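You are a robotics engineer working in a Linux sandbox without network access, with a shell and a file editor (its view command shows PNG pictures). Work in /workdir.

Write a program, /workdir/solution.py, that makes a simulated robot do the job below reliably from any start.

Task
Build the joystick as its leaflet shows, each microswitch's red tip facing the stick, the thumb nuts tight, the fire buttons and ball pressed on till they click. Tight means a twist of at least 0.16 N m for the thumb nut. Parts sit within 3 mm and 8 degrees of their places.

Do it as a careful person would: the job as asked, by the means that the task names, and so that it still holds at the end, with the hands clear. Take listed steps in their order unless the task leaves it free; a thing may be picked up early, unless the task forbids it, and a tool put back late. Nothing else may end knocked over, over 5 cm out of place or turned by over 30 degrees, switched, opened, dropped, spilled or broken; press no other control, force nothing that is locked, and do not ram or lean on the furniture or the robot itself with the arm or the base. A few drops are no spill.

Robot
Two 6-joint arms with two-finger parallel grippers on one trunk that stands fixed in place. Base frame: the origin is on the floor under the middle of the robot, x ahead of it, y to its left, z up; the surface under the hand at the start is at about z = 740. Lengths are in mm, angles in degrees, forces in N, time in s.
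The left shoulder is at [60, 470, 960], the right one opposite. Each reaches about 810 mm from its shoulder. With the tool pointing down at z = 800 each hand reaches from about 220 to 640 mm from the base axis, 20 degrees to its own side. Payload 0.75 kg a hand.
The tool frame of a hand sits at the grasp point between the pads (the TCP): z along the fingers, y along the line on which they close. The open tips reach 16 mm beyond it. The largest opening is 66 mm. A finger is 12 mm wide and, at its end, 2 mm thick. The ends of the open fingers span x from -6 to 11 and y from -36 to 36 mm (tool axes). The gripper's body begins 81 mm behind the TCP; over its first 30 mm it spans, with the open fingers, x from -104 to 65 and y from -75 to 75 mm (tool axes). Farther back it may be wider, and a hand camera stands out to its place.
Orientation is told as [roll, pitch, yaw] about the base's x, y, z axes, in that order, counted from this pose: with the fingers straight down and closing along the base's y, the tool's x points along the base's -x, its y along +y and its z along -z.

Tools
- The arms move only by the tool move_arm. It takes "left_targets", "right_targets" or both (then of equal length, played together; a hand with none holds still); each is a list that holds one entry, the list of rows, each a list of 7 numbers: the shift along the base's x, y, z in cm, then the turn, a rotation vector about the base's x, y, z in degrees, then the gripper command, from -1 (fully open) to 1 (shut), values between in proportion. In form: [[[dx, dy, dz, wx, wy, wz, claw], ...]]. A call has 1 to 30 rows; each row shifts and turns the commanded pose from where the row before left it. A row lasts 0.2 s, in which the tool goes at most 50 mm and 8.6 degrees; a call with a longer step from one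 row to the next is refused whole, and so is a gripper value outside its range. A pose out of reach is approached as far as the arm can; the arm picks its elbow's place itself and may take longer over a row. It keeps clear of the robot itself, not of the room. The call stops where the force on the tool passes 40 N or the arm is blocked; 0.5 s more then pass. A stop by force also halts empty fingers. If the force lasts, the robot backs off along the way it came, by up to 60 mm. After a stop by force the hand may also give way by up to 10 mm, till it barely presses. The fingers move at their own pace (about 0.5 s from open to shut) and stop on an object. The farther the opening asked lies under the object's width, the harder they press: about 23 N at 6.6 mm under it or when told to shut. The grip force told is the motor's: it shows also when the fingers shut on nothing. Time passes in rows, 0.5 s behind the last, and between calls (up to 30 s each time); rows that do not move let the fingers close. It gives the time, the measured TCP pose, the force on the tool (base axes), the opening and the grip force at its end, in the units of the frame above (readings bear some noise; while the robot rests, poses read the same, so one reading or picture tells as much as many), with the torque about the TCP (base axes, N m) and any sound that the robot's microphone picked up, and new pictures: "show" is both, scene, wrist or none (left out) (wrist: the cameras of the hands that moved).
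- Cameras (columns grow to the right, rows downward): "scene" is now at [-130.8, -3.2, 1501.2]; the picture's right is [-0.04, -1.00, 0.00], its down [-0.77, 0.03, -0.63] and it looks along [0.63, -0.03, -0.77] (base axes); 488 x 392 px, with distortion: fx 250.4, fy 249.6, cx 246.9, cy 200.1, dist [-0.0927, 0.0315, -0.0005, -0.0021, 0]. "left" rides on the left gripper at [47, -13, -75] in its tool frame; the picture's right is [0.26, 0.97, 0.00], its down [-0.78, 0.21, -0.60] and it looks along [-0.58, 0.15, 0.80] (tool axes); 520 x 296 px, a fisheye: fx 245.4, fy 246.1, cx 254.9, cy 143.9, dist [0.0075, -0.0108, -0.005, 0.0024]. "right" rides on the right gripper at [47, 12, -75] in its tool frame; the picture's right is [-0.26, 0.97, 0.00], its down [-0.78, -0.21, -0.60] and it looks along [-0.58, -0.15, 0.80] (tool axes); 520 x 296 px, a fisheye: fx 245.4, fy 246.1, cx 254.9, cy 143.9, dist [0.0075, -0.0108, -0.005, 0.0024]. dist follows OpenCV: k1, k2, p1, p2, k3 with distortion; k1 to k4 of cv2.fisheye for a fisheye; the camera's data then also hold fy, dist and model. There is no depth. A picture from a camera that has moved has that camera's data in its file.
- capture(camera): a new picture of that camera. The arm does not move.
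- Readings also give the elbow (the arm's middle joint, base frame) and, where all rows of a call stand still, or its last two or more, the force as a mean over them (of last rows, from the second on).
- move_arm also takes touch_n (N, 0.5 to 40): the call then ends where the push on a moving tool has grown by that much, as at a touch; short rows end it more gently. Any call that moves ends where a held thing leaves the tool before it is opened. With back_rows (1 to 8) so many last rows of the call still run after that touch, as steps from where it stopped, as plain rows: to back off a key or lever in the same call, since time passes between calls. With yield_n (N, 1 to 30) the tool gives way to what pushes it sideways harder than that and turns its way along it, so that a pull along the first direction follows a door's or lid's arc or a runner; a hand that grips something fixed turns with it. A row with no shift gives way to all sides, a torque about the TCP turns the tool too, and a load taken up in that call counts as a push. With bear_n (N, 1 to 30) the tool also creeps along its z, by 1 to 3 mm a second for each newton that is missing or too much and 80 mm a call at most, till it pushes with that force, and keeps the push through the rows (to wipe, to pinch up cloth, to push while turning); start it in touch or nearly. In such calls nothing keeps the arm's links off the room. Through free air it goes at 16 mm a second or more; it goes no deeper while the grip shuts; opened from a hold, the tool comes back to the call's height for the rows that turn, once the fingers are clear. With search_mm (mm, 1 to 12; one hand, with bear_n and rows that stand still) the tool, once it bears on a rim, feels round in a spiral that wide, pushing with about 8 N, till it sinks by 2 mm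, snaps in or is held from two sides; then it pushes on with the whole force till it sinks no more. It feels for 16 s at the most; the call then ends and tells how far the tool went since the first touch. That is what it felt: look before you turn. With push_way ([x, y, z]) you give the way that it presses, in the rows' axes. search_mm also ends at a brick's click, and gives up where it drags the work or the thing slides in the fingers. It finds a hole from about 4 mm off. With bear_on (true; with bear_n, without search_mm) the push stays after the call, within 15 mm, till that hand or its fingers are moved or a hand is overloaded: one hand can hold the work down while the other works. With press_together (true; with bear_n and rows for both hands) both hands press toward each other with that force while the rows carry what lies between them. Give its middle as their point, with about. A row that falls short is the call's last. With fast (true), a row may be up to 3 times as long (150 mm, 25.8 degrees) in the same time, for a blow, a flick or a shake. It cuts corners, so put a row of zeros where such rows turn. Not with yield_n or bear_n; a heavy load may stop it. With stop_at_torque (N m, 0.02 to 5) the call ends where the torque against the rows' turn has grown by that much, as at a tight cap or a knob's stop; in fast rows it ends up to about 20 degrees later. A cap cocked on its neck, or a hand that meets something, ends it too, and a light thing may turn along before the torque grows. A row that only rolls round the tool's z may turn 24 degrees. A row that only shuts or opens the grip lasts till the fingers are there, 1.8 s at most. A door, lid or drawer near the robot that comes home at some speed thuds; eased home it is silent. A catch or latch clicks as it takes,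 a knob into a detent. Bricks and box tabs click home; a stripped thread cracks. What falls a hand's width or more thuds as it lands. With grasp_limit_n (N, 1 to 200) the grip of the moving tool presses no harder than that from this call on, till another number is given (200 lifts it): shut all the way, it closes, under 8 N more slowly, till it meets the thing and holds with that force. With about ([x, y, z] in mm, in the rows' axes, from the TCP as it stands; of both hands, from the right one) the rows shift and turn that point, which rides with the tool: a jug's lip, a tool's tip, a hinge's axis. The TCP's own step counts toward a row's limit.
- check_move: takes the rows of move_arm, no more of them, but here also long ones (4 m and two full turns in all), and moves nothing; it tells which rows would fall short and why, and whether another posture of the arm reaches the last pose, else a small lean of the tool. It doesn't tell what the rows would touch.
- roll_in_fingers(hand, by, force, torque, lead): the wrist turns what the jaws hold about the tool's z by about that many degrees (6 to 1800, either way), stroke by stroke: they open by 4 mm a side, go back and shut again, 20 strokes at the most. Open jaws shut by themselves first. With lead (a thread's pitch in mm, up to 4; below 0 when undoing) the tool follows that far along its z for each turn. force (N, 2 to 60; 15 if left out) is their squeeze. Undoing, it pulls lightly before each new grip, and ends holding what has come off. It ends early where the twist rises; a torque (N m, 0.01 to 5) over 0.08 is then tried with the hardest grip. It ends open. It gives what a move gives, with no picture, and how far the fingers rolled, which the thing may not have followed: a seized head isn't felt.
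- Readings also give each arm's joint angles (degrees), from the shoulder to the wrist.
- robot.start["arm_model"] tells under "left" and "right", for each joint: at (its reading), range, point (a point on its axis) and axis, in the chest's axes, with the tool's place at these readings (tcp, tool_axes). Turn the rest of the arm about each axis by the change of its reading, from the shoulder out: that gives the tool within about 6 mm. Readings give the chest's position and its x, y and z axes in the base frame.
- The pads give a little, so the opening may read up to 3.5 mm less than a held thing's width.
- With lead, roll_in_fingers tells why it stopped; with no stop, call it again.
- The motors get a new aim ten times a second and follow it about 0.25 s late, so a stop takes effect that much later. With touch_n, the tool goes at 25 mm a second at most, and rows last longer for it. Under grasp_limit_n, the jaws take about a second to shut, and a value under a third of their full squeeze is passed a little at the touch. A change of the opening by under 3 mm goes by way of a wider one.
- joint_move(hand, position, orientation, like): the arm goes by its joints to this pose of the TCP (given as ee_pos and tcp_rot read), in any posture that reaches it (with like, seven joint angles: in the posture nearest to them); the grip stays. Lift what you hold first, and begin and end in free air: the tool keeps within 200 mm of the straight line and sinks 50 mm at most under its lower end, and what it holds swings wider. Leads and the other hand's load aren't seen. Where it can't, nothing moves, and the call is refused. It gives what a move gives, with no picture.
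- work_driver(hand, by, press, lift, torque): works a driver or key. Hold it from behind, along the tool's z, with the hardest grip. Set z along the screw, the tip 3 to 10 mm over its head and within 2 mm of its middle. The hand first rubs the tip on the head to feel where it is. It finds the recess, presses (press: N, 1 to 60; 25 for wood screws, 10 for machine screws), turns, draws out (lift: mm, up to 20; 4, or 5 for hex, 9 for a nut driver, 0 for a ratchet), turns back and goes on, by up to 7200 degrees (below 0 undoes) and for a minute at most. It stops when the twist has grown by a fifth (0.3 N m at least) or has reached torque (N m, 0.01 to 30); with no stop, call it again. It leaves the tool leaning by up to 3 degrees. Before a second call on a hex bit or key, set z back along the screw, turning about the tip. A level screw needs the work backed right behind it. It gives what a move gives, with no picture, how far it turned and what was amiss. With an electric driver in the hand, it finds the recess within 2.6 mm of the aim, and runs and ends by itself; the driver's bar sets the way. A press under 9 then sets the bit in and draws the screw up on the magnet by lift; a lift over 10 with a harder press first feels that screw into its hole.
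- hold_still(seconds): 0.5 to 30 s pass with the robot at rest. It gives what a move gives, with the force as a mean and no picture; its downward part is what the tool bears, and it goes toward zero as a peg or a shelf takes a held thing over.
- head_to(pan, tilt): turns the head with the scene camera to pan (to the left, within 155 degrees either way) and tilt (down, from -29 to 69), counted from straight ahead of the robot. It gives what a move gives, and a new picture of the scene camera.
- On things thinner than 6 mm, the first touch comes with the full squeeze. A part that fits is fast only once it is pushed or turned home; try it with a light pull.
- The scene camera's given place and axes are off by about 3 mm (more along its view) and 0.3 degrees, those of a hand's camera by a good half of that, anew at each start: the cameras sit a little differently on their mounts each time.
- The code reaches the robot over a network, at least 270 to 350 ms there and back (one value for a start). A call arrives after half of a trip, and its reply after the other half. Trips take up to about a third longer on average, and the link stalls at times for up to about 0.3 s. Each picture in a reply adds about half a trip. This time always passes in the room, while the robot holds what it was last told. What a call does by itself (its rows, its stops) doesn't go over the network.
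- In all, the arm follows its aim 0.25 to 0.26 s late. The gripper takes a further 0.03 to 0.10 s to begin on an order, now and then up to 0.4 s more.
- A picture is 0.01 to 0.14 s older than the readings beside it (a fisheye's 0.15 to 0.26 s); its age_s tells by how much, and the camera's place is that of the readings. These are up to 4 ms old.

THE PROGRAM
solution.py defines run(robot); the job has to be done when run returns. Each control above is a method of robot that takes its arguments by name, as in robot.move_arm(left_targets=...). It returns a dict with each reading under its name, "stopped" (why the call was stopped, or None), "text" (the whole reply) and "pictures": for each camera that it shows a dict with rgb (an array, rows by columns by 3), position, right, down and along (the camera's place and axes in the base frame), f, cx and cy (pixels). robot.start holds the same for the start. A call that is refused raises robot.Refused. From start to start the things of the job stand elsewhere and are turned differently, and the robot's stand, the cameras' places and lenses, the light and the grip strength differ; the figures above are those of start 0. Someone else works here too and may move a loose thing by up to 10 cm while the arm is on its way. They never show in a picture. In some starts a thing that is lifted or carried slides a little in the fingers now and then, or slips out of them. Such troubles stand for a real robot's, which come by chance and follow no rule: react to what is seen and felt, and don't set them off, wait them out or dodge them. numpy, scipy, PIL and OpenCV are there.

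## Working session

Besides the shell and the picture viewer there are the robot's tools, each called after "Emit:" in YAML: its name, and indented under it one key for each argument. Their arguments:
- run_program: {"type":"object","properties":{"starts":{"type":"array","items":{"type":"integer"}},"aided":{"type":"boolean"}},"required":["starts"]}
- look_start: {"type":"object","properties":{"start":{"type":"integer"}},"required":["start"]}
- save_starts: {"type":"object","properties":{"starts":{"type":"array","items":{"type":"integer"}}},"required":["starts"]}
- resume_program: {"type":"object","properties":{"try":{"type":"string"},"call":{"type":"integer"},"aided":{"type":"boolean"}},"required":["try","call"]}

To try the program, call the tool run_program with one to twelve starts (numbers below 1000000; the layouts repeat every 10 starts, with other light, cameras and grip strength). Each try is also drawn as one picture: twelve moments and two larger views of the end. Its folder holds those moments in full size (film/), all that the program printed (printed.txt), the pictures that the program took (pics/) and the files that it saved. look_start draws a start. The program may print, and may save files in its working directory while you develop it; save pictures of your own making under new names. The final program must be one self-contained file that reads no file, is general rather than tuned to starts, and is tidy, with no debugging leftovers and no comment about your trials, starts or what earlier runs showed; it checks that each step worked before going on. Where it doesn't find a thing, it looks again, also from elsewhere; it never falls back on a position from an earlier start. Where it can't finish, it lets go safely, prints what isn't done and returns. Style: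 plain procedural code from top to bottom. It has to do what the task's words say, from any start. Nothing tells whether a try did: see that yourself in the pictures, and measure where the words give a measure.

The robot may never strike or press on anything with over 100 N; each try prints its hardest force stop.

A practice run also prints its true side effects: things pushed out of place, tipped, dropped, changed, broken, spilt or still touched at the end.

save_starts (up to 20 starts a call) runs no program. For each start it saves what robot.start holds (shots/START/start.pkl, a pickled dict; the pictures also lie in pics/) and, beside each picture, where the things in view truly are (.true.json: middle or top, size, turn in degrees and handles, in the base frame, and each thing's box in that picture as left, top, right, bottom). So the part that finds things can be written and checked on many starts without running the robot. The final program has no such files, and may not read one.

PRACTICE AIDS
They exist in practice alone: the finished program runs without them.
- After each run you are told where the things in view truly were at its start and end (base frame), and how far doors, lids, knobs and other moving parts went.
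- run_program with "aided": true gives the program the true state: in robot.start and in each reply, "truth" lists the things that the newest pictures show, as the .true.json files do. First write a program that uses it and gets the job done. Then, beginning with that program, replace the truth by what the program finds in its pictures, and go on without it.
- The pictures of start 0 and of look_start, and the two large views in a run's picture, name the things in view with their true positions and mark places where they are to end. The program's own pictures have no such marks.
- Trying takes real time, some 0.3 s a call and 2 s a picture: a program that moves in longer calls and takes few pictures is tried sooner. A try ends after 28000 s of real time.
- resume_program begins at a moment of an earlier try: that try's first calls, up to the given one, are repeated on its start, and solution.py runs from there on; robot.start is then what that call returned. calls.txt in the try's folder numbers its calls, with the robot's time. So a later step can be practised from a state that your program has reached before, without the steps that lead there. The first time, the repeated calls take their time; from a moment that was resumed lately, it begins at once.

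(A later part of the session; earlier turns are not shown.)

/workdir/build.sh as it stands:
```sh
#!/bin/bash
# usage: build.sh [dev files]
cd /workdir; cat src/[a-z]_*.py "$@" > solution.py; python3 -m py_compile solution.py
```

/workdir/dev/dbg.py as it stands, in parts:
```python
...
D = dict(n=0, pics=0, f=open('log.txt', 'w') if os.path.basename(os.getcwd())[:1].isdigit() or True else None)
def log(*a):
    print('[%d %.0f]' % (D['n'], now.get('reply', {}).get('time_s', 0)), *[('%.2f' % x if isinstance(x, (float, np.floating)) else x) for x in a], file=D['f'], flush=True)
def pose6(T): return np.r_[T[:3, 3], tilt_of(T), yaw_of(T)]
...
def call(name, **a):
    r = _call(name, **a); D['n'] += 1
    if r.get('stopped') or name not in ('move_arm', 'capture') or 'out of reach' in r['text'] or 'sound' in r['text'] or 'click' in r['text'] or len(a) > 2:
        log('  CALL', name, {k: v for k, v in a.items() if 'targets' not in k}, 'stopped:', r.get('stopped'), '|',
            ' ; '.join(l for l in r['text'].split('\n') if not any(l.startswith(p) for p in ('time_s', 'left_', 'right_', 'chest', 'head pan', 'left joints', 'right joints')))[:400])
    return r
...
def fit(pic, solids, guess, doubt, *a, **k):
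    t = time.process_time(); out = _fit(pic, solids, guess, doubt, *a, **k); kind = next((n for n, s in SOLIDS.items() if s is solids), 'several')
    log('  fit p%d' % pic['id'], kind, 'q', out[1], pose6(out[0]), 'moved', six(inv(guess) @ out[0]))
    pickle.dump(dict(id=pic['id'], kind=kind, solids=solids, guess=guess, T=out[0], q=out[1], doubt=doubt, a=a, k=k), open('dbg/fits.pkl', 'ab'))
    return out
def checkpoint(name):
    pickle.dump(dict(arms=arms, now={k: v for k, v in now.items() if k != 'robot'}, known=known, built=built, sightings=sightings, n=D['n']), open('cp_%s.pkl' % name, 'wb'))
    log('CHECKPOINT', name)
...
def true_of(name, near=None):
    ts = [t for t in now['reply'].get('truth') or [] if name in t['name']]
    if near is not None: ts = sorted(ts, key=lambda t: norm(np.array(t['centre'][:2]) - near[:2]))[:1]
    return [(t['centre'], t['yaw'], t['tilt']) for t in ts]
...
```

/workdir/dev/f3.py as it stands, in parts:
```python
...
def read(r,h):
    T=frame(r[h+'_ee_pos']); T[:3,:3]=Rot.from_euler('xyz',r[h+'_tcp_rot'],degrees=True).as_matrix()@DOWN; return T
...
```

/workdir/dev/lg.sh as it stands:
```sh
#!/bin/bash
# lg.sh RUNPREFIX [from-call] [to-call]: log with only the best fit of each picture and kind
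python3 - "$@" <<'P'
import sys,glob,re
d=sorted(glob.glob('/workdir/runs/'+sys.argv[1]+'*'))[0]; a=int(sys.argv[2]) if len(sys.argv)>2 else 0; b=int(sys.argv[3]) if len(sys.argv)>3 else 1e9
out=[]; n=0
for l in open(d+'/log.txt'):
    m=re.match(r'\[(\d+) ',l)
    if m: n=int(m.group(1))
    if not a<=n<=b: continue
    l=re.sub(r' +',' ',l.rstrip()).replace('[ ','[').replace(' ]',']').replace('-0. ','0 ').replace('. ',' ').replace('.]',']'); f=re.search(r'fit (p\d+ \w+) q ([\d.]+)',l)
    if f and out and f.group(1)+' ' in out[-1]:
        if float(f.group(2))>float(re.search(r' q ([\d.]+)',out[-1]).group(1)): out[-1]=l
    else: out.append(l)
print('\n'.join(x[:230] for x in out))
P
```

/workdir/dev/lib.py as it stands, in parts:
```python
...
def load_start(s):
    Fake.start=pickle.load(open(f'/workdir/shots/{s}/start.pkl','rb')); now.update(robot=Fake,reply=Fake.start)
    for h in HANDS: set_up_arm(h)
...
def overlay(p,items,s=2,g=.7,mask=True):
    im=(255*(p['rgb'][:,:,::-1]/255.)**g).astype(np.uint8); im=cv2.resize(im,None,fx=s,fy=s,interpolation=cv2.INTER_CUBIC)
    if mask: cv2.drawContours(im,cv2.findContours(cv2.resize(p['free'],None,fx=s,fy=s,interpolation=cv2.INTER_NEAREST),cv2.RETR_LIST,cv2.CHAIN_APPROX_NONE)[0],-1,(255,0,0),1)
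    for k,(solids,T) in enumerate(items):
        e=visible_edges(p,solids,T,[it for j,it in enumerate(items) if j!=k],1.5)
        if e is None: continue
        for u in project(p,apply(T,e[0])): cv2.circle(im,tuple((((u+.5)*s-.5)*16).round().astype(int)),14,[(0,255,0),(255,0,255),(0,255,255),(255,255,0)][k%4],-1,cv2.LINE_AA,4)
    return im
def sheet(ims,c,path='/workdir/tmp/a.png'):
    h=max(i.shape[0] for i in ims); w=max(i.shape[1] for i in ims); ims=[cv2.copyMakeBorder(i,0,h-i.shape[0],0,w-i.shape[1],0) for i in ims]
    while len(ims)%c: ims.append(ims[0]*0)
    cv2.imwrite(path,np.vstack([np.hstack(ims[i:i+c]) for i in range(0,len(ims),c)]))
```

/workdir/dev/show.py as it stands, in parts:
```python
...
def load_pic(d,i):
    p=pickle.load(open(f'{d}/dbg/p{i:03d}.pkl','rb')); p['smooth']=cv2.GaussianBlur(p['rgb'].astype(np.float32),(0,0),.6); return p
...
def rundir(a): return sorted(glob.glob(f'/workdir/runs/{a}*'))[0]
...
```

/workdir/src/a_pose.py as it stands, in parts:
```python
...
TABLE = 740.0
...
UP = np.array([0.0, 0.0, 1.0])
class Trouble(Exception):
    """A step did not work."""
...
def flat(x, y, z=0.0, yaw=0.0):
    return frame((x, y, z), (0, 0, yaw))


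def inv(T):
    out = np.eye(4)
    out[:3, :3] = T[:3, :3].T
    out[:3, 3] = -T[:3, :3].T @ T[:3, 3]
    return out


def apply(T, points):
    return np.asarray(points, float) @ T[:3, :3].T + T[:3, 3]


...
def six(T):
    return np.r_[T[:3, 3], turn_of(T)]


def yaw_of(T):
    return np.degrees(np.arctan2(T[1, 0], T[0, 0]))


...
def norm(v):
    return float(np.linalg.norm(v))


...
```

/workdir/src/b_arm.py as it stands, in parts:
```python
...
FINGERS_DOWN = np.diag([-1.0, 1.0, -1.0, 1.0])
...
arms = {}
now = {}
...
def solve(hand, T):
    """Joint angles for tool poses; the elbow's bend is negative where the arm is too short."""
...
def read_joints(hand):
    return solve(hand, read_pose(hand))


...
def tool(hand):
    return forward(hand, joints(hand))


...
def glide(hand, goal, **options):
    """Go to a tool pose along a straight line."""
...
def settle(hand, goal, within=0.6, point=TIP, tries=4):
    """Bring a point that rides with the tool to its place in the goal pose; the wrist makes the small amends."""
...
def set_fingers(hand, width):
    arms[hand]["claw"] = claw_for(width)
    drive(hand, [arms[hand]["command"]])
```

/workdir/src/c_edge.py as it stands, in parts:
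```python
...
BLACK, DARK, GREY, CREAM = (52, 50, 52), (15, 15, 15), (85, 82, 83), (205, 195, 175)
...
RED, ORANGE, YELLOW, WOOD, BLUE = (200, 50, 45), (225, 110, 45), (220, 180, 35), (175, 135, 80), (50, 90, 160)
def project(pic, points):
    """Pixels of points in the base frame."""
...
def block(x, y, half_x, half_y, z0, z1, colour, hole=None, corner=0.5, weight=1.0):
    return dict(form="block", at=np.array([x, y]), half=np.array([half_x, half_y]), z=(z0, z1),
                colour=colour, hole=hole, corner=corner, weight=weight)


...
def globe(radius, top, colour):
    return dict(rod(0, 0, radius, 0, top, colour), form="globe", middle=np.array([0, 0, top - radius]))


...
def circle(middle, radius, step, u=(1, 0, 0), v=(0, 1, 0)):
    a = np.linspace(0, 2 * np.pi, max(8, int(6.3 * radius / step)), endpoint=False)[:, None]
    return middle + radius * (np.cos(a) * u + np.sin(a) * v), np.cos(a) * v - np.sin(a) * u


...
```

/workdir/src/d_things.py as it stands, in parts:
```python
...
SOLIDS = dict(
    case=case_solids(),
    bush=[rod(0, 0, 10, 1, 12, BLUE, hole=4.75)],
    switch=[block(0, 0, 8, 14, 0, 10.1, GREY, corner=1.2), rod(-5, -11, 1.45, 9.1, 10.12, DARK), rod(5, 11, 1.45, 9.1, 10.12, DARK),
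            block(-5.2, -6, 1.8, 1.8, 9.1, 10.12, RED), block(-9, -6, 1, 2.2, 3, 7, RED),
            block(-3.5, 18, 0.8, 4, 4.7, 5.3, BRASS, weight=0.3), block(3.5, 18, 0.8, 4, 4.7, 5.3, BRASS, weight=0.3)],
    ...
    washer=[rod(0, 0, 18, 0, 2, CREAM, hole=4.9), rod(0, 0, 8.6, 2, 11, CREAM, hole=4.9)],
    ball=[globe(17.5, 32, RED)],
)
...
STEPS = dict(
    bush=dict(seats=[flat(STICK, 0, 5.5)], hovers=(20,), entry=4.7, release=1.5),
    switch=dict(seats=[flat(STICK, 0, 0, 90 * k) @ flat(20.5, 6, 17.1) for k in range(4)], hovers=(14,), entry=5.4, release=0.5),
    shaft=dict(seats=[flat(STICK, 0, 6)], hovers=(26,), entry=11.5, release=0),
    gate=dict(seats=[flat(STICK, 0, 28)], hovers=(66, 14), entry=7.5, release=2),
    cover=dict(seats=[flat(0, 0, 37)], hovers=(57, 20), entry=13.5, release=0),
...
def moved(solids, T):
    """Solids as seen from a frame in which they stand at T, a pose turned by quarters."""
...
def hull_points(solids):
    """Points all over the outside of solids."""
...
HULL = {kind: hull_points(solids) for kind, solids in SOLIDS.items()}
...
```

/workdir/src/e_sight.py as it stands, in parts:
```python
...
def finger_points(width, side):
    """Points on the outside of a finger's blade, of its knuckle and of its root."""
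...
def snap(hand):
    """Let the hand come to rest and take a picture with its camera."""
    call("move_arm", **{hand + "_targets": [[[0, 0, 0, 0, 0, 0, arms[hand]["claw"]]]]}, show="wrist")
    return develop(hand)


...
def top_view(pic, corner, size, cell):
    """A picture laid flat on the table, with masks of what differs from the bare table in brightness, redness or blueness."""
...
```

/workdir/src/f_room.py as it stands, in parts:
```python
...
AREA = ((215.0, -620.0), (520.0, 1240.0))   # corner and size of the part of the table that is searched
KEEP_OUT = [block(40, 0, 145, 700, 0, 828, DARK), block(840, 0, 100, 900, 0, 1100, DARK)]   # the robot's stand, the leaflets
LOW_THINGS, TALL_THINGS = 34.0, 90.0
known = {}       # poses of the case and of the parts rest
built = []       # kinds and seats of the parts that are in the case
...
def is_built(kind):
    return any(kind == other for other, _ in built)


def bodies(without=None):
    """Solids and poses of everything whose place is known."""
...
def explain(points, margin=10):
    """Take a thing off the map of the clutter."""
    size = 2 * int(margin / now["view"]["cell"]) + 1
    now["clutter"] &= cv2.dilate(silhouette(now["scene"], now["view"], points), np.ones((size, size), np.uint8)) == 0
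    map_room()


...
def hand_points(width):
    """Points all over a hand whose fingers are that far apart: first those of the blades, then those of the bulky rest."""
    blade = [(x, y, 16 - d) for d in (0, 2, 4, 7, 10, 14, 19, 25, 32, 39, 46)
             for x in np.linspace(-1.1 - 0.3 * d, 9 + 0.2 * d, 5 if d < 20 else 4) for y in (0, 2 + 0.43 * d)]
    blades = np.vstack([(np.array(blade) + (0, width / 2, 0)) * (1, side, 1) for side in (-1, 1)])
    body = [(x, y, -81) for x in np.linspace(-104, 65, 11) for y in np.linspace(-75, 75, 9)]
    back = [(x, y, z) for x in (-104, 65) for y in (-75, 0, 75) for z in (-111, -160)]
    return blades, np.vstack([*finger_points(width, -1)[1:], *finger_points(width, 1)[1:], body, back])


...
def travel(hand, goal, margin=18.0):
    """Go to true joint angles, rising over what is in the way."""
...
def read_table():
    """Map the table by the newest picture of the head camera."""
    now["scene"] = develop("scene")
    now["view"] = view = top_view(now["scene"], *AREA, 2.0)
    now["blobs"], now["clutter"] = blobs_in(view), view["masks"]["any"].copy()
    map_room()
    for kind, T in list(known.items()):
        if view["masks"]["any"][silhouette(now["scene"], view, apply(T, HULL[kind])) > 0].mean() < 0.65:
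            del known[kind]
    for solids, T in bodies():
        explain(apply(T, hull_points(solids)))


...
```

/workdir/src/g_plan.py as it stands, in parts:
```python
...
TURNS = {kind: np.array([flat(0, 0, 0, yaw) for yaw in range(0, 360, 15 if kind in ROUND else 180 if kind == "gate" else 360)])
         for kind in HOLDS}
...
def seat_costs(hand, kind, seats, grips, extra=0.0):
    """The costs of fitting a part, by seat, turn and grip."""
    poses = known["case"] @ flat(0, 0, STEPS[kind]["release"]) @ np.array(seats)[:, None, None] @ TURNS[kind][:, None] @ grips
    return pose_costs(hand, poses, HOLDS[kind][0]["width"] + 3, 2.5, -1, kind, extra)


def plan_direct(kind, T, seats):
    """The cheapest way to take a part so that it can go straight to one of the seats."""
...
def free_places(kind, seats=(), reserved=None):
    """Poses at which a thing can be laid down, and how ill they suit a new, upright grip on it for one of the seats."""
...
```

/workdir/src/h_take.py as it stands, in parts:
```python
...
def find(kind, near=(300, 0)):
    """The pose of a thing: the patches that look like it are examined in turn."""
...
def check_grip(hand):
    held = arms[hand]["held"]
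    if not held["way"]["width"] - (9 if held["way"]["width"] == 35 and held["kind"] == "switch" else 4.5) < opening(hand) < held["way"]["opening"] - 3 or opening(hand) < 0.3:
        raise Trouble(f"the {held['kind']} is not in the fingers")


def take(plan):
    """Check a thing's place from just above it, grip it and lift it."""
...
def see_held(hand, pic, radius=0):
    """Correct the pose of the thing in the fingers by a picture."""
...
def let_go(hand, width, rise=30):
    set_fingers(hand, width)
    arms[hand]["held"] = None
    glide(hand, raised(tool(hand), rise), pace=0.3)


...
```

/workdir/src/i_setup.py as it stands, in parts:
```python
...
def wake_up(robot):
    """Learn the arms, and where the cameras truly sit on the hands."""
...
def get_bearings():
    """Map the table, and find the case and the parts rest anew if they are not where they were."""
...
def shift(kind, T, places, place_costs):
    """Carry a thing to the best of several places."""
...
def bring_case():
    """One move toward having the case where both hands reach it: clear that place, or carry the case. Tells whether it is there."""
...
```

View /workdir/tmp/a.png

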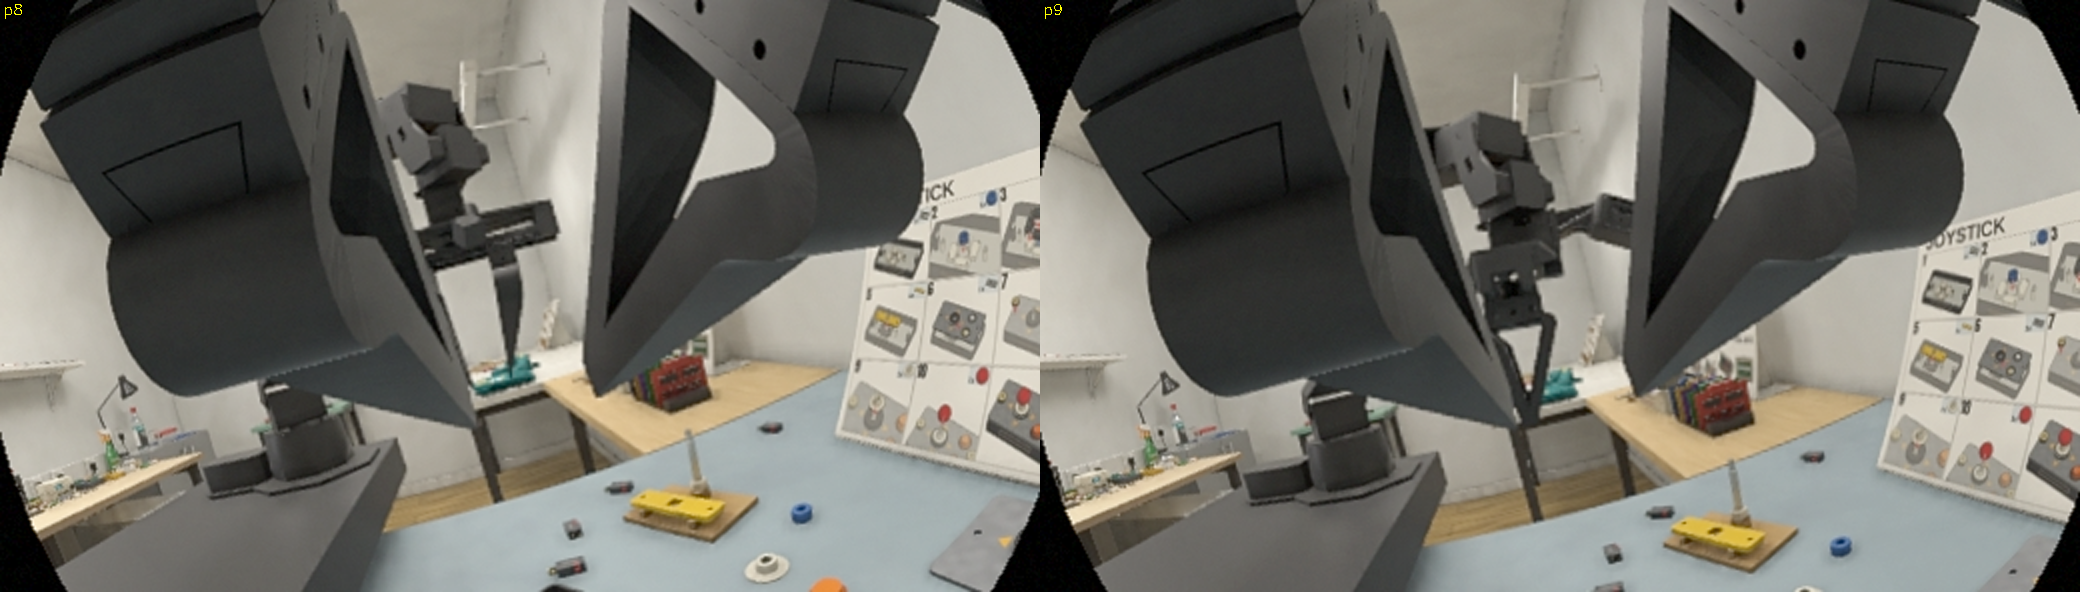

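```bash
cd /workdir; python3 - <<'E'
s=open('/workdir/src/f_room.py').read()
s=s.replace('''    body = [(x, y, -81) for x in np.linspace(-104, 65, 11) for y in np.linspace(-75, 75, 9)]
    back = [(x, y, z) for x in (-104, 65) for y in (-75, 0, 75) for z in (-111, -160)]
    return blades, np.vstack([*finger_points(width, -1)[1:], *finger_points(width, 1)[1:], body, back])
''','''    rail = [(x, y, z) for x, z in ((-36, -81), (0, -78), (34, -81), (34, -115), (-36, -115)) for y in np.linspace(-77, 77, 9)]
    cameras = [(x, y, z) for x, z in ((40, -62), (66, -70), (66, -100), (-60, -98), (-82, -98), (-108, -98), (-118, -140))
               for y in (-30, -10, 10, 30)]
    return blades, np.vstack([*finger_points(width, -1)[1:], *finger_points(width, 1)[1:], rail, cameras])
''')
s=s.replace('''    for solids, T in bodies():
        explain(apply(T, hull_points(solids)))
''','''    for solids, T in bodies() + [(KEEP_OUT[:1], np.eye(4))]:
        explain(apply(T, hull_points(solids)))
''')
s=s.replace("block(40, 0, 145, 700, 0, 828, DARK)","block(40, 0, 145, 700, TABLE, 828, DARK)").replace("block(840, 0, 100, 900, 0, 1100, DARK)","block(840, 0, 100, 900, TABLE, 1100, DARK)")
open('/workdir/src/f_room.py','w').write(s)
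s=open('/workdir/src/d_things.py').read()
s=s.replace("globe(17.5, 32, RED)","globe(17, 32, RED)")
open('/workdir/src/d_things.py','w').write(s)
E
cd dev; python3 - <<'E'
from show import *
d=rundir('012_start6'); ims=[]
load_start(6)
for i,yaw in ((8,90),(9,0)):
    p=load_pic(d,i); im=overlay(p,[],3,mask=False)
    # left tool, shifted by hand to match the tips
    T=flat(361,90,961,yaw)@FINGERS_DOWN
    for X,c in zip(hand_points(66),((0,255,0),(0,0,255))):
        for u in project(p,apply(T,X)): cv2.circle(im,tuple(((u+.5)*3).astype(int)),2,c,-1)
    ims.append(im[::-1,::-1][60:760,480:1140].copy())
p=load_pic(d,10); v=top_view(p,*AREA,2.); m=(v['masks']['any']*255).astype(np.uint8)[::-1,::-1]; ims.append(cv2.cvtColor(m,cv2.COLOR_GRAY2BGR))
sheet(ims,3)
E
```

```text
(no output)
```

View /workdir/tmp/a.png

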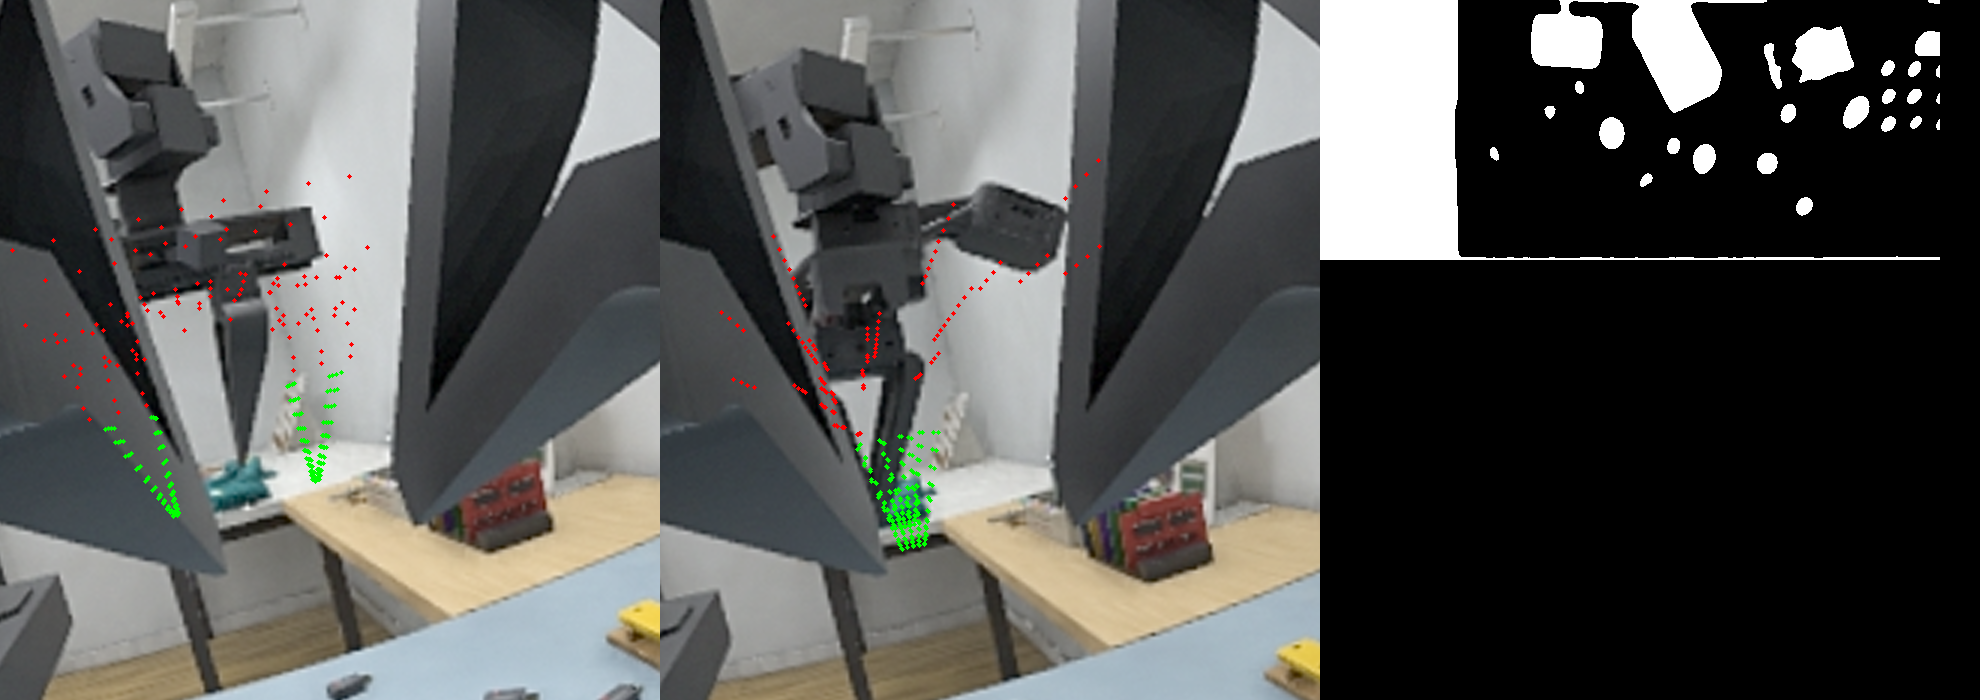

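```bash
cd /workdir; cat > src/j_fit.py <<'E'
# ------------------------------------------------------------------------------------- fitting a part

def assembly():
    """The solids of the case and of what is built into it, as far as they can show."""
    solids = SOLIDS["case"] + [s for kind, seat in built for s in moved(SOLIDS[kind], seat)]
    return [s for s in solids if s["z"][1] > 36 or not is_built("cover")]


def see_case(hand, pic, seat):
    """Correct the case's pose, most of all about a seat, by a picture."""
    held = arms[hand]["held"]
    others = [(SOLIDS[held["kind"]], tool(hand) @ held["pose"])] if held else []
    guess = flat(*known["case"][:2, 3], TABLE, yaw_of(known["case"]))
    T, quality, _ = fit(pic, assembly(), guess, (3, 3, 1.5, 0.4, 0.4, 2), (8, 5, 3, 2, 2), others, seat[:3, 3])
    if quality < 0.45:
        raise Trouble("the case is not where it was")
    known["case"] = T


def over(hand, seat, height):
    """The tool pose that has the held part at a height above its seat."""
    return known["case"] @ flat(0, 0, height) @ seat @ inv(arms[hand]["held"]["pose"])


def part_error(hand, seat):
    """Where the held part is from its seat, in the case's axes."""
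    return (inv(known["case"]) @ tool(hand) @ arms[hand]["held"]["pose"])[:3, 3] - seat[:3, 3]


def aim(hand, seat, height):
    """Hover over a seat till a picture shows the held part in line with it."""
    for _ in range(3):
        check_grip(hand)
        pic = snap(hand)
        see_held(hand, pic)
        see_case(hand, pic, seat)
        if norm(part_error(hand, seat) - height * UP) < 3:
            return
        glide(hand, over(hand, seat, height))


E
cat >> dev/dbg.py <<'E'
_drive = drive
def drive(hand, commands, *a, **k):
    c0, q0, t0 = arms[hand]['command'].copy(), read_joints(hand), now['reply']['time_s']; ok = _drive(hand, commands, *a, **k)
    pickle.dump(dict(h=hand, c0=c0, q0=q0, cs=np.array(commands), c1=arms[hand]['command'].copy(), q=read_joints(hand), ok=ok, n=D['n'], t0=t0, t=now['reply']['time_s'], k=k,
                     f=now['reply'][hand+'_contact_force'], held=(arms[hand]['held'] or {}).get('kind')), open('moves.pkl', 'ab'))
    return ok
def force(h): return np.array(now['reply'][h+'_contact_force'])
E
cat > dev/r3.py <<'E'
def fetch(kind, seats):
    near = (300, 0)
    for _ in range(4):
        get_bearings()
        T = find(kind, near); explain(apply(T, HULL[kind]))
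        plan = plan_direct(kind, T, seats)
        if plan['cost'] < 7: take(plan); return plan['hand']
        near = shift(kind, T, *free_places(kind, seats))['to'][:2, 3]
    raise Trouble('no plan')
def try_insert(kind, seats):
    hand = fetch(kind, seats); step = STEPS[kind]; held = arms[hand]['held']
    costs = seat_costs(hand, kind, seats, inv(held['pose'])[None]); i, j, _ = np.unravel_index(costs.argmin(), costs.shape)
    seat = seats[i] @ TURNS[kind][j]; log('SEAT', i, j, costs.min())
    travel(hand, solve(hand, over(hand, seat, step['hovers'][0])))
    for h in step['hovers']:
        if h != step['hovers'][0]: glide(hand, over(hand, seat, h), pace=.2)
        aim(hand, seat, h); log('aimed', part_error(hand, seat), six(inv(held['pose'])))
    checkpoint('hover_%s%d' % (kind, len(seats)))
    point = held['pose'][:3, 3]
    glide(hand, over(hand, seat, step['entry']+2), pace=.1); log('near', part_error(hand, seat), force(hand))
    settle(hand, over(hand, seat, step['entry']+1.5), .5, point); log('settled', part_error(hand, seat), force(hand))
    glide(hand, over(hand, seat, step['release']-1), pace=.03, free=False); log('down', part_error(hand, seat), force(hand))
    pic = snap(hand)
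    if part_error(hand, seat)[2] > step['entry']-2:
        call('move_arm', **{hand+'_targets': [[[0, 0, 0, 0, 0, 0, 1]]*3]}, bear_n=8, search_mm=3); log('searched', part_error(hand, seat), force(hand))
        arms[hand]['command'] = read_joints(hand); snap(hand)
    let_go(hand, held['way']['width']+4, 35); set_fingers(hand, 60)
    pic = snap(hand); see_case(hand, pic, seat)
    T, q, _ = fit(pic, SOLIDS[kind], known['case'] @ seat, (2, 2, 3, 5, 5, 5), (6, 4, 3, 2, 2), bodies()); log('RESULT', kind, q, six(inv(known['case'] @ seat) @ T))
    built.append((kind, seats.pop(i)))
def run(robot):
    wake_up(robot)
    try:
        for i in range(5):
            if bring_case(): break
        log('case', pose6(known['case']), true_of('case')); checkpoint('ready')
        for kind in ('bush', 'switch'):
            seats = list(STEPS[kind]['seats'])
            while seats: try_insert(kind, seats); checkpoint('%s%d' % (kind, len(seats)))
    except Exception as e: log(traceback.format_exc())
E
./build.sh dev/dbg.py dev/r3.py
```

```text
(no output)
```

Emit:
run_program:
  starts: [3,6]
  aided: true

```text
start 3: the program ran to its end; ended at 305 s after 106 calls; force stops 0; side effects: js bush is still touched; js case is still touched; picture: runs/013_start3/film.png
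truly, at the start (base frame, mm): joystick case middle [364.0, -24.0, 765.0], turned 123.0 degrees; centring bush middle [587.0, 78.0, 746.0], turned 170.0 degrees; microswitch middle [702.0, 300.0, 745.0], turned 24.0 degrees; microswitch middle [377.0, 155.0, 745.0], turned 82.0 degrees; microswitch middle [401.0, 231.0, 745.0], turned -179.0 degrees; microswitch middle [475.0, 304.0, 745.0], turned 56.0 degrees; stick shaft middle [536.0, 191.0, 788.0], turned -65.0 degrees; gate plate middle [500.0, 174.0, 761.0], turned -65.0 degrees; joystick cover middle [653.0, -160.0, 747.0], turned -88.0 degrees; dust washer middle [519.0, 36.0, 745.0], turned 33.0 degrees; thumb nut middle [578.0, -335.0, 747.0], turned 5.0 degrees; fire button middle [447.0, -415.0, 754.0], turned -102.0 degrees; thumb nut middle [666.0, -326.0, 747.0], turned 146.0 degrees; fire button middle [516.0, -48.0, 754.0], turned 130.0 degrees; ball top middle [362.0, -205.0, 756.0], turned -72.0 degrees; parts rest middle [516.0, 181.0, 749.0], turned -65.0 degrees
truly, at the end (base frame, mm): joystick case middle [276.0, -20.0, 774.0], turned -88.0 degrees; centring bush middle [274.0, -1.0, 765.0], turned -113.0 degrees; microswitch middle [702.0, 300.0, 745.0], turned 24.0 degrees; microswitch middle [377.0, 155.0, 745.0], turned 82.0 degrees; microswitch middle [401.0, 231.0, 745.0], turned -179.0 degrees; stick shaft middle [536.0, 191.0, 788.0], turned -65.0 degrees; gate plate middle [500.0, 174.0, 761.0], turned -65.0 degrees; joystick cover middle [653.0, -160.0, 747.0], turned -88.0 degrees; dust washer middle [519.0, 36.0, 745.0], turned 33.0 degrees; thumb nut middle [578.0, -335.0, 747.0], turned 5.0 degrees; fire button middle [447.0, -415.0, 754.0], turned -102.0 degrees;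 thumb nut middle [666.0, -326.0, 747.0], turned 146.0 degrees; fire button middle [516.0, -48.0, 754.0], turned 130.0 degrees; ball top middle [362.0, -205.0, 756.0], turned -72.0 degrees; eight keycap middle [480.0, -468.0, 746.0], turned -105.0 degrees; plus keycap middle [483.0, -522.0, 746.0], turned -68.0 degrees

start 6: the program ran to its end; ended at 107 s after 40 calls; force stops 0; side effects: js case is still touched; picture: runs/013_start6/film.png
truly, at the start (base frame, mm): joystick case middle [608.0, -92.0, 765.0], turned 28.0 degrees; centring bush middle [438.0, -89.0, 746.0], turned 87.0 degrees; microswitch middle [561.0, 100.0, 745.0], turned -73.0 degrees; microswitch middle [428.0, 270.0, 745.0], turned -77.0 degrees; microswitch middle [512.0, 156.0, 745.0], turned -124.0 degrees; microswitch middle [367.0, -30.0, 745.0], turned 55.0 degrees; stick shaft middle [667.0, 123.0, 788.0], turned -93.0 degrees; gate plate middle [627.0, 125.0, 761.0], turned -93.0 degrees; joystick cover middle [620.0, -360.0, 747.0], turned 106.0 degrees; dust washer middle [406.0, -277.0, 745.0], turned -160.0 degrees; thumb nut middle [499.0, -315.0, 747.0], turned -80.0 degrees; fire button middle [404.0, -147.0, 754.0], turned 120.0 degrees; thumb nut middle [314.0, -347.0, 747.0], turned -160.0 degrees; fire button middle [495.0, -446.0, 754.0], turned 13.0 degrees; ball top middle [454.0, 34.0, 756.0], turned 158.0 degrees; parts rest middle [645.0, 124.0, 749.0], turned -93.0 degrees
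truly, at the end (base frame, mm): joystick case middle [601.0, -100.0, 783.0], turned 32.0 degrees; centring bush middle [438.0, -89.0, 746.0], turned 87.0 degrees; microswitch middle [561.0, 100.0, 745.0], turned -73.0 degrees; microswitch middle [428.0, 270.0, 745.0], turned -77.0 degrees; microswitch middle [512.0, 156.0, 745.0], turned -124.0 degrees; microswitch middle [367.0, -30.0, 745.0], turned 55.0 degrees; stick shaft middle [667.0, 123.0, 788.0], turned -93.0 degrees; gate plate middle [627.0, 125.0, 761.0], turned -93.0 degrees; joystick cover middle [620.0, -360.0, 747.0], turned 106.0 degrees; dust washer middle [406.0, -277.0, 745.0], turned -160.0 degrees; fire button middle [404.0, -147.0, 754.0], turned 120.0 degrees; thumb nut middle [314.0, -347.0, 747.0], turned -160.0 degrees; fire button middle [495.0, -446.0, 754.0], turned 13.0 degrees; ball top middle [454.0, 34.0, 756.0], turned 158.0 degrees; parts rest middle [645.0, 124.0, 749.0], turned -93.0 degrees; joystick leaflet middle [826.0, -70.0, 873.0], turned -90.0 degrees
```

```bash
cd /workdir; dev/lg.sh 013_start3 28 | grep -v "^ File\|^ ~\|SURVEY"; echo; dev/lg.sh 013_start6 28 | grep -v "^ File\|^ ~\|SURVEY"
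```

```text
[28 76] fit p15 gate q 0.80 [502.6 168.2 757.9 0.2 114.5] moved [0.9 0.4 -0.1 -0.1 -0.2 -4.7]
[28 76] fit p15 several q 0.75 [501.2 167.4 757 1.2 -65.5] moved [0.1 -1.6 -0.8 -1.2 -0.3 -0.1]
[28 76] TAKE right case cost 0.3 tilt 0 at [363.9 -29.5 740 0 123] q [57 -38 74 0 54 114] to [280 -33 740 0 -90]
[31 87] fit p16 case q 0.84 [363.2 -29.6 740.6 0.2 123.1] moved [0.1 0.5 0.6 0 -0.2 0]
[33 90] settle [-0.4 -1 2.1] -> [0.5 -0.8 0.9] 1
[36 95] settle [-2.4 -0.4 -1.5] -> [-0.2 -1.1 -1.5] 2
[38 99] taken, width 2.60 force [4.0, 5.8, -12.8]
[38 99] LAY [280 -33 740 0 -90]
[45 120] fit p17 case q 0.81 [282.1 -30.8 739.7 0.3 -90] moved [-0.2 -1.1 -0.3 -0.3 0.1 -0]
[45 120] offset right [-1.1 -0.3 0.8 0.7 1 -0.3] [282.1 -30.8 739.9 0.3 -90]
[47 126] fit p18 case q 0.82 [282.3 -31.6 740 0.2 -90] moved [0 0.2 0 0.2 0 0]
[47 126] offset right [-1.1 -0.2 0.7 0.7 1.1 -0.3] [282.5 -31.2 740.1 0.1 -90]
[49 132] fit p19 case q 0.83 [282.7 -30.9 740.3 0.3 -90] moved [0.4 -2 0.3 0.3 0 -4]
[49 132] offset right [-1.2 -0.2 0.6 0.7 1.2 -0.3] [282.6 -31 740.3 0.2 -90]
[51 138] fit p20 case q 0.89 [282.5 -31.8 740.3 0.2 -90.1] moved [-0.5 0.2 0.3 0.2 0 -0]
[51 138] offset right [-1.1 -0.1 0.5 0.7 1.2 -0.2] [282.4 -31.3 740.3 0.1 -90.2]
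[55 154] fit p21 case q 0.71 [281.9 -31.1 740 0.2 -90] moved [0.1 -0.6 0 -0.1 0.1 -3.9]
[55 154] offset left [0.2 0.2 -0.1 -2 -1.4 5] [281.9 -31 740 0.1 -90.1]
[57 160] fit p22 case q 0.76 [282.1 -31.7 739.5 0.4 -90.2] moved [0.6 0.2 -0.5 0.4 0 -0.1]
[57 160] offset left [0.2 0.1 0.1 -2 -1.5 4.9] [281.6 -31.2 739.5 0.4 -90.1]
[59 166] fit p23 case q 0.73 [281.8 -30.9 740 0.2 -90.1] moved [0.9 -0.2 0 0.2 0 -0]
[59 166] offset left [0.2 0.1 0.1 -2.1 -1.4 5] [281.8 -30.9 739.9 0.2 -90.1]
[61 172] fit p24 case q 0.78 [281.9 -30.9 739.9 0.3 -90.1] moved [-0.5 -0.8 -0.1 -0.3 0.1 0]
[61 172] offset left [0.2 0.1 0.1 -2.1 -1.5 4.9] [281.9 -31 739.9 0.3 -90.1]
[63 178] case [281.9 -31 740 0 -90.1] [([282.0, -27.0, 765.0], -90.0, 0)]
[63 178] CHECKPOINT ready
[66 186] fit p27 bush q 0.73 [587.4 71.4 739.6 0.1 -179.9] moved [-0.1 0.1 -0.4 0 0.1 0.1]
[66 186] TAKE left bush cost 3.5 tilt 32 at [587.4 71.4 740 0 -179.9] q [-44 -16 38 30 48 119] to [455 75 740 0 80]
[69 197] fit p28 bush q 0.77 [587.1 72 739.5 0 -179.8] moved [-0.4 0.5 -0.5 0 0 0]
[71 200] settle [5.4 -3.5 9.4] -> [0.6 -1.1 0.1] 1
[73 204] settle [1.6 -2.1 5.5] -> [-0.7 0.7 1.2] 1
[75 208] taken, width 18.30 force [17.4, -16.3, -7.4]
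[75 208] LAY [455 75 740 0 80]
[84 235] fit p30 bush q 0.75 [453.4 72.9 739.4 0 -179.8] moved [-0.7 1 -0.6 0 0 0.2]
[84 235] TAKE left bush cost 2.1 tilt 0 at [453.4 72.9 740 0 -179.8] q [-46 -23 47 0 67 134]
[86 242] fit p31 bush q 0.54 [453.9 73.1 739.3 0.1 -179.8] moved [0.5 0.4 -0.7 0.1 0 0.1]
[89 246] settle [-7.4 9 2] -> [0.5 -1.2 -1] 2
[90 247] settle [-0.8 -0.2 0.2] -> [-0.8 -0.2 0.2] 0
[92 252] taken, width 18.50 force [-2.5, 2.1, -7.1]
[92 252] SEAT 0 6 2.63
[94 260] fit p32 bush q 0.58 [282.4 -11.9 767.9 5 -0] moved [-0.5 -0.3 -0.3 -0.5 1.8 0]
[94 260] fit p32 several q 0.80 [282 -30.8 740 0.1 -90] moved [-0.2 0.1 0 -0.1 -0.1 0.1]
[94 260] aimed [-0.9 0.3 22.4] [4.8 0.1 23.6 0 178.2 0.8]
[94 260] CHECKPOINT hover_bush1
[95 263] near [-0.2 -1.4 7] [9.3 -19.7 -5.5]
[98 267] settle [-1.4 0.2 0.8] -> [-0.3 -0.4 -0] 3
[98 267] settled [0.4 -0.3 6.2] [3 -7.3 -1.4]
[99 271] down [0.6 0 6] [-6.8 11.8 12.1]
[101 289] CALL move_arm {'bear_n': 8, 'search_mm': 3} stopped: None | the left tool went since the first touch: [-1.8, -1.8, -2.9]
[101 289] searched [2.7 -1.2 3] [7.3 -10.1 13.9]
[106 305] fit p35 several q 0.20 [282.6 -29.3 739.9 0.5 -90.3] moved [-1.5 0.6 -0.1 0.4 -0.2 -0.3]
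[106 305] Traceback (most recent call last):
 while seats: try_insert(kind, seats); checkpoint('%s%d' % (kind, len(seats)))
 pic = snap(hand); see_case(hand, pic, seat)
 raise Trouble("the case is not where it was")
<run_path>.Trouble: the case is not where it was


[28 80] fit p15 gate q 0.78 [633.3 127.2 758.2 0 87.8] moved [1.2 -1.3 0.2 0 0 -0.2]
[28 80] fit p15 several q 0.91 [631.9 126.7 757.5 0.5 -92.3] moved [0.5 -1.4 -0.7 -0.1 -0.5 -0.1]
[28 80] TAKE right case cost 6.6 tilt 33 at [614.7 -88.9 740 0 28.8] q [38 -17 37 7 36 2] to [275.7 -44.6 740 0 -78]
[31 92] fit p16 case q 0.88 [614.7 -89.4 741.2 0.4 28.5] moved [-1.7 0.6 1.2 0 0.4 -0.4]
[34 96] settle [-0.6 -0.6 -3.7] -> [-0.8 -0.4 -3.2] 2
[37 101] settle [-0.3 -0.3 1.4] -> [0.1 -0.7 -0] 2
[39 105] taken, width 3.00 force [6.8, 3.2, -9.4]
[39 105] LAY [275.7 -44.6 740 0 -78]
[40 107] CALL move_arm {} stopped: stopped in row 8 (right hand): the arm was blocked; the commanded pose is now the measured one | stops so far: 1 ; stopped in row 8 (right hand): the arm was blocked; the commanded pose is now th
[40 107] Traceback (most recent call last):
 if bring_case(): break
 plan = shift("case", known["case"], stations[~blocked], costs[~blocked])
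 lay_down(plan["hand"], plan["to"])
 r = f(*a, **k)
 travel(hand, solve(hand, raised(place, 15) @ inv(held["pose"])))
 raise Trouble(f"the {hand} arm was stopped on its way")
<run_path>.Trouble: the right arm was stopped on its way
```

```bash
cd /workdir/dev; python3 show.py 013_start3 31 32 33 34 35 -s 2.5 -c 3 -r 130,40,390,290; cp ../tmp/a.png ../tmp/b.png; python3 - <<'E'
import cv2,glob,numpy as np
f=sorted(glob.glob('/workdir/runs/013_start6/film/*')); im=cv2.imread(f[-1])[60:260,200:480]; b=cv2.imread('/workdir/tmp/b.png'); im=cv2.resize(im,(650,464),interpolation=cv2.INTER_CUBIC); b[625:625+464,1300:]=im; cv2.imwrite('/workdir/tmp/a.png',b)
E
```

```text
(no output)
```

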